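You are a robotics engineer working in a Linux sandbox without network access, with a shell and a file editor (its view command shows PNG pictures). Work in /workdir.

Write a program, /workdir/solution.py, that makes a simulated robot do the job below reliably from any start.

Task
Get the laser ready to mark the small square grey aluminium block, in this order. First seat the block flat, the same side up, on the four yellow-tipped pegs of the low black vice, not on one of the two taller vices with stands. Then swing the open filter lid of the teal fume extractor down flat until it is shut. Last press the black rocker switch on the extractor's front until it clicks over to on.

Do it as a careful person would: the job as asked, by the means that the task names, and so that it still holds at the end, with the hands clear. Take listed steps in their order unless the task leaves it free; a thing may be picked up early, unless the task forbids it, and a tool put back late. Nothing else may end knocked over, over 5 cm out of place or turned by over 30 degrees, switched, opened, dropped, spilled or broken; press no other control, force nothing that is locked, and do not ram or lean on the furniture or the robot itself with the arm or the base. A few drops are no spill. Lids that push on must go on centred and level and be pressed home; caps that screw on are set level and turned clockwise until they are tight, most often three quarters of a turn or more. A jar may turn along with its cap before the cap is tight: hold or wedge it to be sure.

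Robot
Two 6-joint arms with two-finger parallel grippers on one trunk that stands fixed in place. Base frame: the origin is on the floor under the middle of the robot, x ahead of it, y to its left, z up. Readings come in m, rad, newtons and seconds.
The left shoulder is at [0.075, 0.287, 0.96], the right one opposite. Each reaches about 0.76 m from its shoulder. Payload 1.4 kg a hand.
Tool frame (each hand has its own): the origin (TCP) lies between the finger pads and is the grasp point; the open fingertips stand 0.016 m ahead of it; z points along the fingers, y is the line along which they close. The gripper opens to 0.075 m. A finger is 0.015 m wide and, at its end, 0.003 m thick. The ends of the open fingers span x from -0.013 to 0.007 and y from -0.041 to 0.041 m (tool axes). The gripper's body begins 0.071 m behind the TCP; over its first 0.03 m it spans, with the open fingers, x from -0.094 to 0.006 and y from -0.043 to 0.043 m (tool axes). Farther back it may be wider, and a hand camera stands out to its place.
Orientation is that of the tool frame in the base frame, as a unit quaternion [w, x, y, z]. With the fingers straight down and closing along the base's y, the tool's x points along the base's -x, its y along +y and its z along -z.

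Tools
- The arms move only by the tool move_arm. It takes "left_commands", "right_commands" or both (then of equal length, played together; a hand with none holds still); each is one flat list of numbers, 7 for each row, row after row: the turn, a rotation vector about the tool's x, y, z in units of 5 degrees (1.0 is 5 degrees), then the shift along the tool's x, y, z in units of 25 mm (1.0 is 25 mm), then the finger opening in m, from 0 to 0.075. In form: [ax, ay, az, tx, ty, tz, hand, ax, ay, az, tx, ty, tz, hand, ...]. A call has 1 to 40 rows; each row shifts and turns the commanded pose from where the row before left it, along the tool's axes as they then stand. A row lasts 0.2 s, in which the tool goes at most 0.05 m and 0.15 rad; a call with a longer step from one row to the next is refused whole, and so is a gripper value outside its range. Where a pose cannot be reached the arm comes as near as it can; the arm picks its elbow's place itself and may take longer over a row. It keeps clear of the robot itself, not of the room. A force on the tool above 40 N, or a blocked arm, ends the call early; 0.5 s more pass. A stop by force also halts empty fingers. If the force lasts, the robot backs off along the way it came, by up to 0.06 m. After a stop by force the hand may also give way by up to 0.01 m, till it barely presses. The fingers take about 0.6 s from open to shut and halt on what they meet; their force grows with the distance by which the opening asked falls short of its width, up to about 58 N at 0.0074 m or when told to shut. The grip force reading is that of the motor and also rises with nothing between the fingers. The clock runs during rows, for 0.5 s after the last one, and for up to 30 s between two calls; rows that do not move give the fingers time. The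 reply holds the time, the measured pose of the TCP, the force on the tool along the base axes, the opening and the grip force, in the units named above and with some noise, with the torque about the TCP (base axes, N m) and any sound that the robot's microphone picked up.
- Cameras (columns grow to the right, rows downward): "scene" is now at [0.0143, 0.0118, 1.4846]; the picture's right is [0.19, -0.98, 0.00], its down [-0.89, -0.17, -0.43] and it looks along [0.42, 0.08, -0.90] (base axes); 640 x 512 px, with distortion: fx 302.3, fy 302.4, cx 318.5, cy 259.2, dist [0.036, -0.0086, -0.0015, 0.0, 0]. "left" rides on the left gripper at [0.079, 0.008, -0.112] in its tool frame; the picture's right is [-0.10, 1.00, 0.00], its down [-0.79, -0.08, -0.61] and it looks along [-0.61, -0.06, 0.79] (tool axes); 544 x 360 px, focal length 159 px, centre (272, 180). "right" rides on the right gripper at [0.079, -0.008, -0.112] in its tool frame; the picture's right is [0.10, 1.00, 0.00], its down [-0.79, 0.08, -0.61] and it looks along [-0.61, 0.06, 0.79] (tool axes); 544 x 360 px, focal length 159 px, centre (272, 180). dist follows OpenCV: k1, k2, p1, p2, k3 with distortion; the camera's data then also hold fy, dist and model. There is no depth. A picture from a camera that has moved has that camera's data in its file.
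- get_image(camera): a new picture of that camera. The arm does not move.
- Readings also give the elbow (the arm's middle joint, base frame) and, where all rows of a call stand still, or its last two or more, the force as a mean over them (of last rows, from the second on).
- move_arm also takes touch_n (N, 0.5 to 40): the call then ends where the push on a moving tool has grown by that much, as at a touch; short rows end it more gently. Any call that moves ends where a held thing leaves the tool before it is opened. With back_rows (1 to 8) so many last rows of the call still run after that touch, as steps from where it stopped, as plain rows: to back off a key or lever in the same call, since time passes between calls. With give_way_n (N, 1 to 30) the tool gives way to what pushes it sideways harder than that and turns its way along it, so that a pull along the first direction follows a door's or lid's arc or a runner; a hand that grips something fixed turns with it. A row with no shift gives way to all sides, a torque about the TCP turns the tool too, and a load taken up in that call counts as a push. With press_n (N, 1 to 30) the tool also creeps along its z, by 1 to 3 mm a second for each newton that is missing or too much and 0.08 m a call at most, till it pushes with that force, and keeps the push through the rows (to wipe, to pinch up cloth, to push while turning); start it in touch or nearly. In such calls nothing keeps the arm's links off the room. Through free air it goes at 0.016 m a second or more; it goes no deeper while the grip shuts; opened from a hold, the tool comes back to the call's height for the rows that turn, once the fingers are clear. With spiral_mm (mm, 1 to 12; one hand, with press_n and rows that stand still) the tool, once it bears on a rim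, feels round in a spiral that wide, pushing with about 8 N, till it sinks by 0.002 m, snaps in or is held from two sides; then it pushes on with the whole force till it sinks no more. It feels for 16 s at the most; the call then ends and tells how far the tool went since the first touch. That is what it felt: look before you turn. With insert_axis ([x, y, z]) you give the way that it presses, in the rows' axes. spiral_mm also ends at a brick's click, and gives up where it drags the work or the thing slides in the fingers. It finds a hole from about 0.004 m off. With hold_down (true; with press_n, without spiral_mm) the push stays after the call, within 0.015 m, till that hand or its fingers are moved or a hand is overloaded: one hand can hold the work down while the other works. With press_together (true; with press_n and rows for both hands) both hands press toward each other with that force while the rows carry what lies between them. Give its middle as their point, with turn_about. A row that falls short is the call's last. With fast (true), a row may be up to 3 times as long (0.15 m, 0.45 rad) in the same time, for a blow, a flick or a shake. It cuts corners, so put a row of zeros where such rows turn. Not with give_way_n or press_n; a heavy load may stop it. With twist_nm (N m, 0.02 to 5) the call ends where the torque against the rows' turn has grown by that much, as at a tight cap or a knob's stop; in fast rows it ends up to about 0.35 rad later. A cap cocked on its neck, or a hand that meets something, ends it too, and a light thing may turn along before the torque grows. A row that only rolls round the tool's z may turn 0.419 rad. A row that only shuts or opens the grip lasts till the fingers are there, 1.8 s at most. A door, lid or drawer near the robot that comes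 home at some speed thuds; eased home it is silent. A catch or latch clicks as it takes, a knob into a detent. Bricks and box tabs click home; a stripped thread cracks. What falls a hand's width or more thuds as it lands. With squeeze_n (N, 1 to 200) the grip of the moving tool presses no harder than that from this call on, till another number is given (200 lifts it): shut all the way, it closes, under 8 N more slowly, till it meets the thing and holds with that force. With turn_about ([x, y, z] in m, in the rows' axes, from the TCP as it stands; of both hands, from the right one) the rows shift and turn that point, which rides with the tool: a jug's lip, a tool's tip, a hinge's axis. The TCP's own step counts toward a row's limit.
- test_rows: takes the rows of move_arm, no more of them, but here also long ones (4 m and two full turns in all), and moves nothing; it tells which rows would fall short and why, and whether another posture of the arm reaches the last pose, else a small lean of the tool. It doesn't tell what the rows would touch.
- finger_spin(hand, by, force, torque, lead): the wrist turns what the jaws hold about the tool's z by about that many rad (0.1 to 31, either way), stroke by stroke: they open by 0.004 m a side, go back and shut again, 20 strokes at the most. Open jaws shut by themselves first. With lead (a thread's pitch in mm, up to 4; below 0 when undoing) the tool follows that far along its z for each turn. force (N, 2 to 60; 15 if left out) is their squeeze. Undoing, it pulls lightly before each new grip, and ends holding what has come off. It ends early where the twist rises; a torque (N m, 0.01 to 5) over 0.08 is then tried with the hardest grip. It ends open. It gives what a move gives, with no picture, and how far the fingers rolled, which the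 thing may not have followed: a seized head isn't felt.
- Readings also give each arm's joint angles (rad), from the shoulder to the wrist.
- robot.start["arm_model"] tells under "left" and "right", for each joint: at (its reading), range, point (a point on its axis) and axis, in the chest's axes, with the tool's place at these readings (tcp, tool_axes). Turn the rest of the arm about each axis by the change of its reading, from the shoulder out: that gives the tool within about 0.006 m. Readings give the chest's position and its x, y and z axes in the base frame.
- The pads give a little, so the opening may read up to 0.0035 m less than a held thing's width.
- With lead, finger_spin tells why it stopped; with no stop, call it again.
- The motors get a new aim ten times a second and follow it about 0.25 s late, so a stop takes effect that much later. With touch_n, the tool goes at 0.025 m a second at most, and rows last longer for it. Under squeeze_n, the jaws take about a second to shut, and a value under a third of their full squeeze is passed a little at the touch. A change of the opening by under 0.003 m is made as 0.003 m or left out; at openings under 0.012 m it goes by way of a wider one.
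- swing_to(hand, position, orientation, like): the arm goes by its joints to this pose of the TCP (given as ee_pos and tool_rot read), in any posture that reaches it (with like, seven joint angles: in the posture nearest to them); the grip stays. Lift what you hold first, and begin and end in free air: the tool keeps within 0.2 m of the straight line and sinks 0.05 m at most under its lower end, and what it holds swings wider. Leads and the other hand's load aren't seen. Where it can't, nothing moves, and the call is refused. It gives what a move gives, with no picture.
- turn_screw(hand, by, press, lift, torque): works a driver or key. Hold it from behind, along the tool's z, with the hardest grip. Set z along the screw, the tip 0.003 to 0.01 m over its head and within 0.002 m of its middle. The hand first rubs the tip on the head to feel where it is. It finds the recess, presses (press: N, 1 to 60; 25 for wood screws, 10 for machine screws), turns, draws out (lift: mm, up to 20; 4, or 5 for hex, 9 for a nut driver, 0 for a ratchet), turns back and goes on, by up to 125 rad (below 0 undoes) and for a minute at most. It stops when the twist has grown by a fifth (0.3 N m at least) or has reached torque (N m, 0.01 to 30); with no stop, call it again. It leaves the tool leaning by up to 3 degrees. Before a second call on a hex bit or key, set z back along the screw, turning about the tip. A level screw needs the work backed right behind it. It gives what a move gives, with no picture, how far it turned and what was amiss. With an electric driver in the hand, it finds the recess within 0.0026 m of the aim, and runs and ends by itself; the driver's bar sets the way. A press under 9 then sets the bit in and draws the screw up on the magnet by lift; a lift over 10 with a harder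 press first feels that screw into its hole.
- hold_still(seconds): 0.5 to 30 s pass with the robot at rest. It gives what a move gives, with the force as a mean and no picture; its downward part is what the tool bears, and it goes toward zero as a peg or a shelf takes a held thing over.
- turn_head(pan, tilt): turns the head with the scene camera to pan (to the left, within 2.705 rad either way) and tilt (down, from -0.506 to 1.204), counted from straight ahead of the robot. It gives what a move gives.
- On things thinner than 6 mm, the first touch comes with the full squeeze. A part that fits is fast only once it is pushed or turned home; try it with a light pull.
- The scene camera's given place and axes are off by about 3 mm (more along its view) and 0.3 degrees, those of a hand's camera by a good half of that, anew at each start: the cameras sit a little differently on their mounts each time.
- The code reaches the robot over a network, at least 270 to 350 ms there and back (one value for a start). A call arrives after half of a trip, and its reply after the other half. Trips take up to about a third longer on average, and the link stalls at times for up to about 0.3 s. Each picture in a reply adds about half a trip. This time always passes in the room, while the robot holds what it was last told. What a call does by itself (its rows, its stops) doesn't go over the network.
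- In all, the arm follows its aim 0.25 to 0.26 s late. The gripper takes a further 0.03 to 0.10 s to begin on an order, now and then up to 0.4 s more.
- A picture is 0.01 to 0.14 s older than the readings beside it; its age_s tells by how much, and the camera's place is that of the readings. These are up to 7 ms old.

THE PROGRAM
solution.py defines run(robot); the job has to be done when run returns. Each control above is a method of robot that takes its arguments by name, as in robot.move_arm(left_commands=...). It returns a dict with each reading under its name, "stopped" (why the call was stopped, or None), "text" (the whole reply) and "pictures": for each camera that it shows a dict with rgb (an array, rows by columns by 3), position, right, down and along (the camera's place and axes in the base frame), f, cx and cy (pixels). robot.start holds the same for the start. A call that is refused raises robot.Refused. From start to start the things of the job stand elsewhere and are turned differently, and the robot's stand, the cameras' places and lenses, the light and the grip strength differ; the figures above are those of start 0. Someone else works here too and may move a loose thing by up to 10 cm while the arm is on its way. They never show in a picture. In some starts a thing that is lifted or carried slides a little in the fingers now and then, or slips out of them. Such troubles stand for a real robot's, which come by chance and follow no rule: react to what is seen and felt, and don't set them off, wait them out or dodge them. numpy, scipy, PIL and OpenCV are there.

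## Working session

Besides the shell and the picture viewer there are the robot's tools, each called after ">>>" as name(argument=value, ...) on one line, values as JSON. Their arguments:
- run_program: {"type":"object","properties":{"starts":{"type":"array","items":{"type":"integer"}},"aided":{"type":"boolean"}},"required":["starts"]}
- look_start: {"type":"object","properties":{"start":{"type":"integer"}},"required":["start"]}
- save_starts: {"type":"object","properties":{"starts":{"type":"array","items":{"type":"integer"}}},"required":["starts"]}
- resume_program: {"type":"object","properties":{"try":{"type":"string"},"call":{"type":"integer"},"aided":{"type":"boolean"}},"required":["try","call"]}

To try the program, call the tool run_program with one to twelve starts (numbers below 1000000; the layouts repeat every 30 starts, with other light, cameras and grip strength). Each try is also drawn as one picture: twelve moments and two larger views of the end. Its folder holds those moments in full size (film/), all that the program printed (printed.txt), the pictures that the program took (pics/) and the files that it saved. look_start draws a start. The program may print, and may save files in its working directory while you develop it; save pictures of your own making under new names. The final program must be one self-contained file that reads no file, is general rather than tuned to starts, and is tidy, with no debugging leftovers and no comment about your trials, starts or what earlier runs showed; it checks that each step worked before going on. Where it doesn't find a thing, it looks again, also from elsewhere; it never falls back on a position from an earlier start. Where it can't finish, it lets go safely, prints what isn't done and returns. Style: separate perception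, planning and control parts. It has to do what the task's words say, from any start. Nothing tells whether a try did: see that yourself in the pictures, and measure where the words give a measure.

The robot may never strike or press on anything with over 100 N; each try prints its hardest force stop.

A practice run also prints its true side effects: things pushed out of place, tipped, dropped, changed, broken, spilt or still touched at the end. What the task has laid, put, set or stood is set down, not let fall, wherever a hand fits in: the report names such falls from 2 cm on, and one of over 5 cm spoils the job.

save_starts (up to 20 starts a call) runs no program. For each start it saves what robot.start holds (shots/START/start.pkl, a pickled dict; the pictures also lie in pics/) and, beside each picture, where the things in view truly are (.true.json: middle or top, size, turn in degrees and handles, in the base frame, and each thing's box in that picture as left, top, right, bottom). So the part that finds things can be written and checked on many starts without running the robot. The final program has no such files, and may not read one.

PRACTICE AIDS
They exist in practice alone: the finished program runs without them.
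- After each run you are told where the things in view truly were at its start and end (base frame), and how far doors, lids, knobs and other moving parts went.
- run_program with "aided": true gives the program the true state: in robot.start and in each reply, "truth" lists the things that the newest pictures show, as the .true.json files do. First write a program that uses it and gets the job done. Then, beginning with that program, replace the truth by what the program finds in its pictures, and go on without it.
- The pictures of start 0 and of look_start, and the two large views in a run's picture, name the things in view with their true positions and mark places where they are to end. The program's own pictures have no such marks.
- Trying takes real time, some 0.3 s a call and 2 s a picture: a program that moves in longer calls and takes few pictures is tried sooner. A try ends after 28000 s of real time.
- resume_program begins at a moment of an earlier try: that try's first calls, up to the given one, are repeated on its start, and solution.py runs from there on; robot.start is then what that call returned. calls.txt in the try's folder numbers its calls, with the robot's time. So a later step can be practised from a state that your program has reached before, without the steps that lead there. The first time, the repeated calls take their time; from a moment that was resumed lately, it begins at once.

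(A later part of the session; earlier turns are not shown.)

>>> run_program(starts=[1,2,3,4,5,14], aided=true)

```text
start 1: the program ran to its end; ended at 78 s after 59 calls; force stops 0; side effects: none; picture: runs/015_start1/film.png
truly, at the start (base frame, m): aluminium block middle [0.449, 0.334, 0.76], turned -88.0 degrees; flat peg vice pegs top [0.47, 0.224, 0.824], turned -90.0 degrees; extractor filter lid middle [0.62, -0.251, 0.854], turned to 80.0 degrees (shut 0.0, open 88.0); extractor switch middle [0.576, -0.163, 0.804], turned to -12.0 degrees (shut -12.0, open 12.0); lens cap middle [0.522, 0.129, 1.09], turned -90.0 degrees; mouse menu button middle [0.483, -0.154, 0.775], slid to -0.0 (shut 0.0, open 0.001); mouse click button middle [0.486, -0.177, 0.775], slid to -0.0 (shut 0.0, open 0.001); wireless mouse middle [0.503, -0.164, 0.767], turned -83.0 degrees; wooden stick middle [0.489, -0.082, 0.753], turned -90.0 degrees; long hex key middle [0.504, -0.097, 0.752], turned -90.0 degrees; flat peg vice screw middle [0.47, 0.177, 0.802], turned to 0.0 degrees (shut 0.0, open 360.0); flat peg vice jaw middle [0.47, 0.204, 0.811], slid to -0.0 (shut -0.018, open 0.002); key strap middle [0.544, -0.297, 1.098]; short hex key middle [0.517, -0.102, 0.752], turned -90.0 degrees; flat peg vice middle [0.47, 0.222, 0.811], turned -90.0 degrees; laser key middle [0.522, -0.35, 1.113], turned to -0.0 degrees (shut 0.0, open 90.0)
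truly, at the end (base frame, m): aluminium block middle [0.449, 0.334, 0.76], turned -88.0 degrees; flat peg vice pegs top [0.47, 0.224, 0.824], turned -90.0 degrees; extractor filter lid middle [0.62, -0.251, 0.854], turned to 80.0 degrees (shut 0.0, open 88.0); extractor switch middle [0.576, -0.163, 0.804], turned to -12.0 degrees (shut -12.0, open 12.0); mouse menu button middle [0.483, -0.154, 0.775], slid to -0.0 (shut 0.0, open 0.001); mouse click button middle [0.486, -0.177, 0.775], slid to -0.0 (shut 0.0, open 0.001); mouse wheel middle [0.479, -0.167, 0.772], turned to -0.0 degrees (shut 0.0, open 360.0); wireless mouse middle [0.503, -0.164, 0.767], turned -83.0 degrees; short hex key middle [0.517, -0.102, 0.752], turned -90.0 degrees; long hex key middle [0.504, -0.097, 0.752], turned -90.0 degrees; wooden stick middle [0.489, -0.082, 0.753], turned -90.0 degrees; grey used filter middle [0.633, -0.212, 0.791], turned -95.0 degrees; extractor hose middle [0.67, -0.156, 0.902], turned to -0.0 degrees (shut -25.0, open 22.0); fume extractor middle [0.676, -0.172, 0.792], turned -95.0 degrees; tray side clamp middle [0.541, 0.309, 0.976], slid to 0.0 (shut 0.0, open 0.064); glasses case lid middle [0.727, -0.016, 0.821], turned to -0.0 degrees (shut 0.0, open 95.0)
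truly, parts that move: extractor filter lid turns from 0 (shut) to 88 (open) degrees: 80 at the start, 80 to 80 on the way, 80 at the end; extractor switch turns from -12 (shut) to 12 (open) degrees: -12 at the start, -12 to -11.5 on the way, -12 at the end; mouse menu button slides from 0 (shut) to 1 (open) mm: -0 at the start, -0 to -0 on the way, -0 at the end; mouse click button slides from 0 (shut) to 1 (open) mm: -0 at the start, -0 to -0 on the way, -0 at the end; flat peg vice screw turns from 0 (shut) to 360 (open) degrees: 0 at the start, 0 to 0 on the way, 0 at the end; flat peg vice jaw slides from -18 (shut) to 2 (open) mm: -0 at the start, -0 to -0 on the way, -0 at the end; laser key turns from 0 (shut) to 90 (open) degrees: -0 at the start, -0 to -0 on the way, -0 at the end; tray side clamp slides from 0 (shut) to 64 (open) mm: 0 at the start, 0 to 0 on the way, 0 at the end
<run_path>.Trouble: the rocker did not click over
END cpu 6.7

start 2: the program ran to its end; ended at 75 s after 58 calls; force stops 0; side effects: none; picture: runs/015_start2/film.png
truly, at the start (base frame, m): aluminium block middle [0.507, 0.371, 0.76], turned 6.0 degrees; flat peg vice pegs top [0.47, 0.224, 0.824], turned -90.0 degrees; extractor filter lid middle [0.62, -0.251, 0.854], turned to 80.0 degrees (shut 0.0, open 88.0); extractor switch middle [0.576, -0.163, 0.804], turned to -12.0 degrees (shut -12.0, open 12.0); white plastic block middle [0.431, 0.468, 0.757], turned -90.0 degrees; mouse menu button middle [0.483, -0.154, 0.775], slid to -0.0 (shut 0.0, open 0.001); mouse click button middle [0.486, -0.177, 0.775], slid to -0.0 (shut 0.0, open 0.001); lens locker door middle [0.506, 0.517, 0.827], turned to 0.0 degrees (shut 0.0, open 100.0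); tray side clamp middle [0.541, 0.309, 0.976], slid to 0.0 (shut 0.0, open 0.064); wireless mouse middle [0.503, -0.164, 0.767], turned -83.0 degrees; key strap middle [0.544, -0.297, 1.098]; wooden stick middle [0.489, -0.082, 0.753], turned -90.0 degrees; laptop tray middle [0.582, 0.512, 0.985], turned to -0.0 degrees (shut 0.0, open 40.0); long hex key middle [0.504, -0.097, 0.752], turned -90.0 degrees; laser key middle [0.522, -0.35, 1.113], turned to -0.0 degrees (shut 0.0, open 90.0); flat peg vice middle [0.47, 0.222, 0.811], turned -90.0 degrees
truly, at the end (base frame, m): aluminium block middle [0.507, 0.371, 0.76], turned 6.0 degrees; flat peg vice pegs top [0.47, 0.224, 0.824], turned -90.0 degrees; extractor filter lid middle [0.62, -0.251, 0.854], turned to 80.0 degrees (shut 0.0, open 88.0); extractor switch middle [0.576, -0.163, 0.804], turned to -11.8 degrees (shut -12.0, open 12.0); mouse menu button middle [0.483, -0.154, 0.775], slid to -0.0 (shut 0.0, open 0.001); mouse click button middle [0.486, -0.177, 0.775], slid to -0.0 (shut 0.0, open 0.001); mouse wheel middle [0.479, -0.167, 0.772], turned to -0.0 degrees (shut 0.0, open 360.0); wireless mouse middle [0.503, -0.164, 0.767], turned -83.0 degrees; short hex key middle [0.517, -0.102, 0.752], turned -90.0 degrees; long hex key middle [0.504, -0.097, 0.752], turned -90.0 degrees; wooden stick middle [0.489, -0.082, 0.753], turned -90.0 degrees; grey used filter middle [0.633, -0.212, 0.791], turned -95.0 degrees; extractor hose middle [0.67, -0.156, 0.902], turned to -0.0 degrees (shut -25.0, open 22.0); fume extractor middle [0.676, -0.172, 0.792], turned -95.0 degrees; glasses case lid middle [0.727, -0.016, 0.821], turned to -0.0 degrees (shut 0.0, open 95.0); glasses case middle [0.728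, -0.016, 0.788], turned -98.0 degrees
truly, parts that move: extractor filter lid turns from 0 (shut) to 88 (open) degrees: 80 at the start, 80 to 80 on the way, 80 at the end; extractor switch turns from -12 (shut) to 12 (open) degrees: -12 at the start, -12 to -11.4 on the way, -11.8 at the end; mouse menu button slides from 0 (shut) to 1 (open) mm: -0 at the start, -0 to -0 on the way, -0 at the end; mouse click button slides from 0 (shut) to 1 (open) mm: -0 at the start, -0 to -0 on the way, -0 at the end; lens locker door turns from 0 (shut) to 100 (open) degrees: 0 at the start, 0 to 0 on the way, 0 at the end; tray side clamp slides from 0 (shut) to 64 (open) mm: 0 at the start, 0 to 0 on the way, 0 at the end; laptop tray turns from 0 (shut) to 40 (open) degrees: -0 at the start, -0 to -0 on the way, -0 at the end; laser key turns from 0 (shut) to 90 (open) degrees: -0 at the start, -0 to -0 on the way, -0 at the end
<run_path>.Trouble: the rocker did not click over
END cpu 6.3

start 3: the program ran to its end; ended at 66 s after 45 calls; force stops 0; side effects: none; picture: runs/015_start3/film.png
truly, at the start (base frame, m): aluminium block middle [0.393, 0.339, 0.76], turned 130.0 degrees; flat peg vice pegs top [0.42, 0.174, 0.824], turned -90.0 degrees; extractor filter lid middle [0.57, -0.301, 0.854], turned to 80.0 degrees (shut 0.0, open 88.0); extractor switch middle [0.526, -0.213, 0.804], turned to -12.0 degrees (shut -12.0, open 12.0); key strap middle [0.494, -0.347, 1.098]; lens cap middle [0.472, 0.079, 1.09], turned -90.0 degrees; flat peg vice screw middle [0.42, 0.127, 0.802], turned to 0.0 degrees (shut 0.0, open 360.0); flat peg vice jaw middle [0.42, 0.154, 0.811], slid to -0.0 (shut -0.018, open 0.002); laser key middle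 [0.472, -0.4, 1.113], turned to -0.0 degrees (shut 0.0, open 90.0); flat peg vice middle [0.42, 0.172, 0.811], turned -90.0 degrees; mouse click button middle [0.436, -0.227, 0.775], slid to -0.0 (shut 0.0, open 0.001); mouse menu button middle [0.433, -0.204, 0.775], slid to -0.0 (shut 0.0, open 0.001); wireless mouse middle [0.453, -0.214, 0.767], turned -83.0 degrees; emergency stop middle [0.469, -0.455, 1.116], slid to 0.0 (shut 0.0, open 0.007); tray side clamp middle [0.491, 0.259, 0.976], slid to 0.0 (shut 0.0, open 0.064); spare key middle [0.531, -0.362, 1.174], turned -91.0 degrees
truly, at the end (base frame, m): aluminium block middle [0.393, 0.339, 0.76], turned 130.0 degrees; flat peg vice pegs top [0.42, 0.174, 0.824], turned -90.0 degrees; extractor filter lid middle [0.57, -0.301, 0.854], turned to 80.0 degrees (shut 0.0, open 88.0); extractor switch middle [0.526, -0.213, 0.804], turned to -11.7 degrees (shut -12.0, open 12.0); mouse menu button middle [0.433, -0.204, 0.775], slid to -0.0 (shut 0.0, open 0.001); mouse click button middle [0.436, -0.227, 0.775], slid to -0.0 (shut 0.0, open 0.001); mouse wheel middle [0.429, -0.217, 0.772], turned to -0.0 degrees (shut 0.0, open 360.0); wireless mouse middle [0.453, -0.214, 0.767], turned -83.0 degrees; short hex key middle [0.467, -0.152, 0.752], turned -90.0 degrees; long hex key middle [0.454, -0.147, 0.752], turned -90.0 degrees; wooden stick middle [0.439, -0.132, 0.753], turned -90.0 degrees; grey used filter middle [0.583, -0.262, 0.791], turned -95.0 degrees; extractor hose middle [0.62, -0.206, 0.902], turned to 0.0 degrees (shut -25.0, open 22.0); fume extractor middle [0.626, -0.222, 0.792], turned -95.0 degrees; tray side clamp middle [0.491, 0.259, 0.976], slid to 0.0 (shut 0.0, open 0.064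); laptop tray middle [0.532, 0.462, 0.985], turned to -0.0 degrees (shut 0.0, open 40.0)
truly, parts that move: extractor filter lid turns from 0 (shut) to 88 (open) degrees: 80 at the start, 80 to 80 on the way, 80 at the end; extractor switch turns from -12 (shut) to 12 (open) degrees: -12 at the start, -12 to -11.7 on the way, -11.7 at the end; flat peg vice screw turns from 0 (shut) to 360 (open) degrees: 0 at the start, 0 to 0 on the way, 0 at the end; flat peg vice jaw slides from -18 (shut) to 2 (open) mm: -0 at the start, -0 to -0 on the way, -0 at the end; laser key turns from 0 (shut) to 90 (open) degrees: -0 at the start, -0 to -0 on the way, -0 at the end; mouse click button slides from 0 (shut) to 1 (open) mm: -0 at the start, -0 to -0 on the way, -0 at the end; mouse menu button slides from 0 (shut) to 1 (open) mm: -0 at the start, -0 to -0 on the way, -0 at the end; emergency stop slides from 0 (shut) to 7 (open) mm: 0 at the start, 0 to 0 on the way, 0 at the end
<run_path>.Trouble: the rocker did not click over
END cpu 8.2

start 4: the program ran to its end; ended at 70 s after 47 calls; force stops 0; side effects: none; picture: runs/015_start4/film.png
truly, at the start (base frame, m): aluminium block middle [0.504, 0.407, 0.76], turned -161.0 degrees; flat peg vice pegs top [0.47, 0.274, 0.824], turned -90.0 degrees; extractor filter lid middle [0.62, -0.201, 0.854], turned to 80.0 degrees (shut 0.0, open 88.0); extractor switch middle [0.576, -0.113, 0.804], turned to -12.0 degrees (shut -12.0, open 12.0); lens cap middle [0.522, 0.179, 1.09], turned -90.0 degrees; flat peg vice screw middle [0.47, 0.227, 0.802], turned to 0.0 degrees (shut 0.0, open 360.0); flat peg vice jaw middle [0.47, 0.254, 0.811], slid to -0.0 (shut -0.018, open 0.002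); flat peg vice middle [0.47, 0.272, 0.811], turned -90.0 degrees; tray side clamp middle [0.541, 0.359, 0.976], slid to 0.0 (shut 0.0, open 0.064); white backing tile middle [0.542, 0.206, 0.78], turned -90.0 degrees; mouse menu button middle [0.483, -0.104, 0.775], slid to -0.0 (shut 0.0, open 0.001); mouse click button middle [0.486, -0.127, 0.775], slid to -0.0 (shut 0.0, open 0.001); key strap middle [0.544, -0.247, 1.098]; laser key middle [0.522, -0.3, 1.113], turned to -0.0 degrees (shut 0.0, open 90.0); wireless mouse middle [0.503, -0.114, 0.767], turned -83.0 degrees; wooden stick middle [0.489, -0.032, 0.753], turned -90.0 degrees
truly, at the end (base frame, m): aluminium block middle [0.504, 0.407, 0.76], turned -161.0 degrees; flat peg vice pegs top [0.47, 0.274, 0.824], turned -90.0 degrees; extractor filter lid middle [0.62, -0.202, 0.854], turned to 80.0 degrees (shut 0.0, open 88.0); extractor switch middle [0.576, -0.113, 0.806], turned to 11.9 degrees (shut -12.0, open 12.0); laser key middle [0.522, -0.3, 1.113], turned to -0.0 degrees (shut 0.0, open 90.0); key strap middle [0.544, -0.247, 1.098]; tray side clamp middle [0.541, 0.359, 0.976], slid to 0.0 (shut 0.0, open 0.064); emergency stop middle [0.519, -0.355, 1.116], slid to 0.0 (shut 0.0, open 0.007); laser source button middle [0.535, -0.414, 1.117], slid to -0.0 (shut 0.0, open 0.003); lens cap middle [0.522, 0.179, 1.09], turned -90.0 degrees; mouse click button middle [0.486, -0.127, 0.775], slid to -0.0 (shut 0.0, open 0.001); mouse menu button middle [0.483, -0.104, 0.775], slid to -0.0 (shut 0.0, open 0.001); spare key middle [0.581, -0.262, 1.174], turned -91.0 degrees; flat peg vice middle [0.47, 0.272, 0.811], turned -90.0 degrees; laptop tray middle [0.582, 0.562, 0.985], turned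 to -0.0 degrees (shut 0.0, open 40.0); wireless mouse middle [0.503, -0.114, 0.767], turned -83.0 degrees
truly, parts that move: extractor filter lid turns from 0 (shut) to 88 (open) degrees: 80 at the start, 80 to 80 on the way, 80 at the end; extractor switch turns from -12 (shut) to 12 (open) degrees: -12 at the start, -12 to 11.9 on the way, 11.9 at the end; flat peg vice screw turns from 0 (shut) to 360 (open) degrees: 0 at the start, 0 to 0 on the way, 0 at the end; flat peg vice jaw slides from -18 (shut) to 2 (open) mm: -0 at the start, -0 to -0 on the way, -0 at the end; tray side clamp slides from 0 (shut) to 64 (open) mm: 0 at the start, 0 to 0 on the way, 0 at the end; mouse menu button slides from 0 (shut) to 1 (open) mm: -0 at the start, -0 to -0 on the way, -0 at the end; mouse click button slides from 0 (shut) to 1 (open) mm: -0 at the start, -0 to -0 on the way, -0 at the end; laser key turns from 0 (shut) to 90 (open) degrees: -0 at the start, -0 to -0 on the way, -0 at the end
  47 r rows 26 tool [ 333.5 -249.9  993.4] lag [-2.1  1.2 -6.4] [0.4 0.8 0.1] F [0.2, 0.8, -2.5] w 0.0/39N
END cpu 6.8

start 5: the program ran to its end; ended at 53 s after 31 calls; force stops 0; side effects: none; picture: runs/015_start5/film.png
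truly, at the start (base frame, m): aluminium block middle [0.414, 0.297, 0.76], turned -83.0 degrees; flat peg vice pegs top [0.42, 0.174, 0.824], turned -90.0 degrees; extractor filter lid middle [0.57, -0.301, 0.854], turned to 80.0 degrees (shut 0.0, open 88.0); extractor switch middle [0.526, -0.213, 0.804], turned to -12.0 degrees (shut -12.0, open 12.0); key strap middle [0.494, -0.347, 1.098]; mouse click button middle [0.436, -0.227, 0.775], slid to -0.0 (shut 0.0, open 0.001); mouse menu button middle [0.433, -0.204, 0.775], slid to -0.0 (shut 0.0, open 0.001); flat peg vice screw middle [0.42, 0.127, 0.802], turned to 0.0 degrees (shut 0.0, open 360.0); flat peg vice jaw middle [0.42, 0.154, 0.811], slid to -0.0 (shut -0.018, open 0.002); wireless mouse middle [0.453, -0.214, 0.767], turned -83.0 degrees; flat peg vice middle [0.42, 0.172, 0.811], turned -90.0 degrees; wooden stick middle [0.439, -0.132, 0.753], turned -90.0 degrees; long hex key middle [0.454, -0.147, 0.752], turned -90.0 degrees; emergency stop middle [0.469, -0.455, 1.116], slid to 0.0 (shut 0.0, open 0.007); tray side clamp middle [0.491, 0.259, 0.976], slid to 0.0 (shut 0.0, open 0.064); white backing tile middle [0.492, 0.106, 0.78], turned -90.0 degrees
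truly, at the end (base frame, m): aluminium block middle [0.414, 0.297, 0.76], turned -83.0 degrees; flat peg vice pegs top [0.42, 0.174, 0.824], turned -90.0 degrees; extractor filter lid middle [0.57, -0.301, 0.854], turned to 80.0 degrees (shut 0.0, open 88.0); extractor switch middle [0.526, -0.213, 0.804], turned to -12.0 degrees (shut -12.0, open 12.0); mouse menu button middle [0.433, -0.204, 0.775], slid to -0.0 (shut 0.0, open 0.001); mouse click button middle [0.436, -0.227, 0.775], slid to -0.0 (shut 0.0, open 0.001); mouse wheel middle [0.429, -0.217, 0.772], turned to -0.0 degrees (shut 0.0, open 360.0); wireless mouse middle [0.453, -0.214, 0.767], turned -83.0 degrees; long hex key middle [0.454, -0.147, 0.752], turned -90.0 degrees; short hex key middle [0.467, -0.152, 0.752], turned -90.0 degrees; wooden stick middle [0.439, -0.132, 0.753], turned -90.0 degrees; grey used filter middle [0.583, -0.262, 0.791], turned -95.0 degrees; tray side clamp middle [0.491, 0.259, 0.976], slid to 0.0 (shut 0.0, open 0.064); extractor hose middle [0.62, -0.206, 0.902], turned to 0.0 degrees (shut -25.0, open 22.0); fume extractor middle [0.626, -0.222, 0.792], turned -95.0 degrees; laptop tray middle [0.532, 0.462, 0.985], turned to -0.0 degrees (shut 0.0, open 40.0)
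truly, parts that move: extractor filter lid turns from 0 (shut) to 88 (open) degrees: 80 at the start, 80 to 80 on the way, 80 at the end; extractor switch turns from -12 (shut) to 12 (open) degrees: -12 at the start, -12 to -12 on the way, -12 at the end; mouse click button slides from 0 (shut) to 1 (open) mm: -0 at the start, -0 to -0 on the way, -0 at the end; mouse menu button slides from 0 (shut) to 1 (open) mm: -0 at the start, -0 to -0 on the way, -0 at the end; flat peg vice screw turns from 0 (shut) to 360 (open) degrees: 0 at the start, 0 to 0 on the way, 0 at the end; flat peg vice jaw slides from -18 (shut) to 2 (open) mm: -0 at the start, -0 to -0 on the way, -0 at the end; emergency stop slides from 0 (shut) to 7 (open) mm: 0 at the start, 0 to 0 on the way, 0 at the end; tray side clamp slides from 0 (shut) to 64 (open) mm: 0 at the start, 0 to 0 on the way, 0 at the end
<run_path>.Trouble: the rocker did not click over
END cpu 8.3

start 14: the program ran to its end; ended at 30 s after 16 calls; force stops 0; side effects: none; picture: runs/015_start14/film.png
truly, at the start (base frame, m): aluminium block middle [0.653, -0.05, 0.76], turned 149.0 degrees; flat peg vice pegs top [0.491, -0.103, 0.824], turned -135.0 degrees; extractor filter lid middle [0.261, -0.545, 0.854], turned to 80.0 degrees (shut 0.0, open 88.0); extractor switch middle [0.292, -0.451, 0.804], turned to -12.0 degrees (shut -12.0, open 12.0); extractor hose middle [0.364, -0.513, 0.902], turned to 0.0 degrees (shut -25.0, open 22.0); mouse menu button middle [0.233, -0.38, 0.775], slid to -0.0 (shut 0.0, open 0.001); key strap middle [0.175, -0.523, 1.098]; mouse click button middle [0.219, -0.398, 0.775], slid to -0.0 (shut 0.0, open 0.001); mouse wheel middle [0.221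, -0.386, 0.772], turned to -0.0 degrees (shut 0.0, open 360.0); wireless mouse middle [0.24, -0.401, 0.767], turned -128.0 degrees; long hex key middle [0.288, -0.354, 0.752], turned -135.0 degrees; wooden stick middle [0.288, -0.333, 0.753], turned -135.0 degrees; short hex key middle [0.293, -0.367, 0.752], turned -135.0 degrees; grey used filter middle [0.298, -0.527, 0.791], turned -140.0 degrees; lens cap middle [0.46, -0.207, 1.09], turned -135.0 degrees; fume extractor middle [0.357, -0.528, 0.792], turned -140.0 degrees
truly, at the end (base frame, m): aluminium block middle [0.653, -0.05, 0.76], turned 149.0 degrees; flat peg vice pegs top [0.491, -0.103, 0.824], turned -135.0 degrees; extractor filter lid middle [0.261, -0.545, 0.854], turned to 80.0 degrees (shut 0.0, open 88.0); extractor switch middle [0.292, -0.451, 0.804], turned to -12.0 degrees (shut -12.0, open 12.0); mouse click button middle [0.219, -0.398, 0.775], slid to -0.0 (shut 0.0, open 0.001); mouse menu button middle [0.233, -0.38, 0.775], slid to -0.0 (shut 0.0, open 0.001); mouse wheel middle [0.221, -0.386, 0.772], turned to -0.0 degrees (shut 0.0, open 360.0); wireless mouse middle [0.24, -0.401, 0.767], turned -128.0 degrees; extractor hose middle [0.364, -0.513, 0.902], turned to 0.0 degrees (shut -25.0, open 22.0); short hex key middle [0.293, -0.367, 0.752], turned -135.0 degrees; long hex key middle [0.288, -0.354, 0.752], turned -135.0 degrees; wooden stick middle [0.288, -0.333, 0.753], turned -135.0 degrees; grey used filter middle [0.298, -0.527, 0.791], turned -140.0 degrees; key strap middle [0.175, -0.523, 1.098]; fume extractor middle [0.357, -0.528, 0.792], turned -140.0 degrees; laser key middle [0.122, -0.546, 1.113], turned to -0.0 degrees (shut 0.0, open 90.0)
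truly, parts that move: extractor filter lid turns from 0 (shut) to 88 (open) degrees: 80 at the start, 80 to 80 on the way, 80 at the end; extractor switch turns from -12 (shut) to 12 (open) degrees: -12 at the start, -12 to -12 on the way, -12 at the end; extractor hose turns from -25 (shut) to 22 (open) degrees: 0 at the start, 0 to 0 on the way, 0 at the end; mouse menu button slides from 0 (shut) to 1 (open) mm: -0 at the start, -0 to -0 on the way, -0 at the end; mouse click button slides from 0 (shut) to 1 (open) mm: -0 at the start, -0 to -0 on the way, -0 at the end; mouse wheel turns from 0 (shut) to 360 (open) degrees: -0 at the start, -0 to -0 on the way, -0 at the end; laser head slides from -100 (shut) to 120 (open) mm: -0 at the start, -0 to -0 on the way, -0 at the end; glasses case lid turns from 0 (shut) to 95 (open) degrees: -0 at the start, -0 to -0 on the way, -0 at the end
<run_path>.Trouble: the rocker did not click over
END cpu 6.1
```

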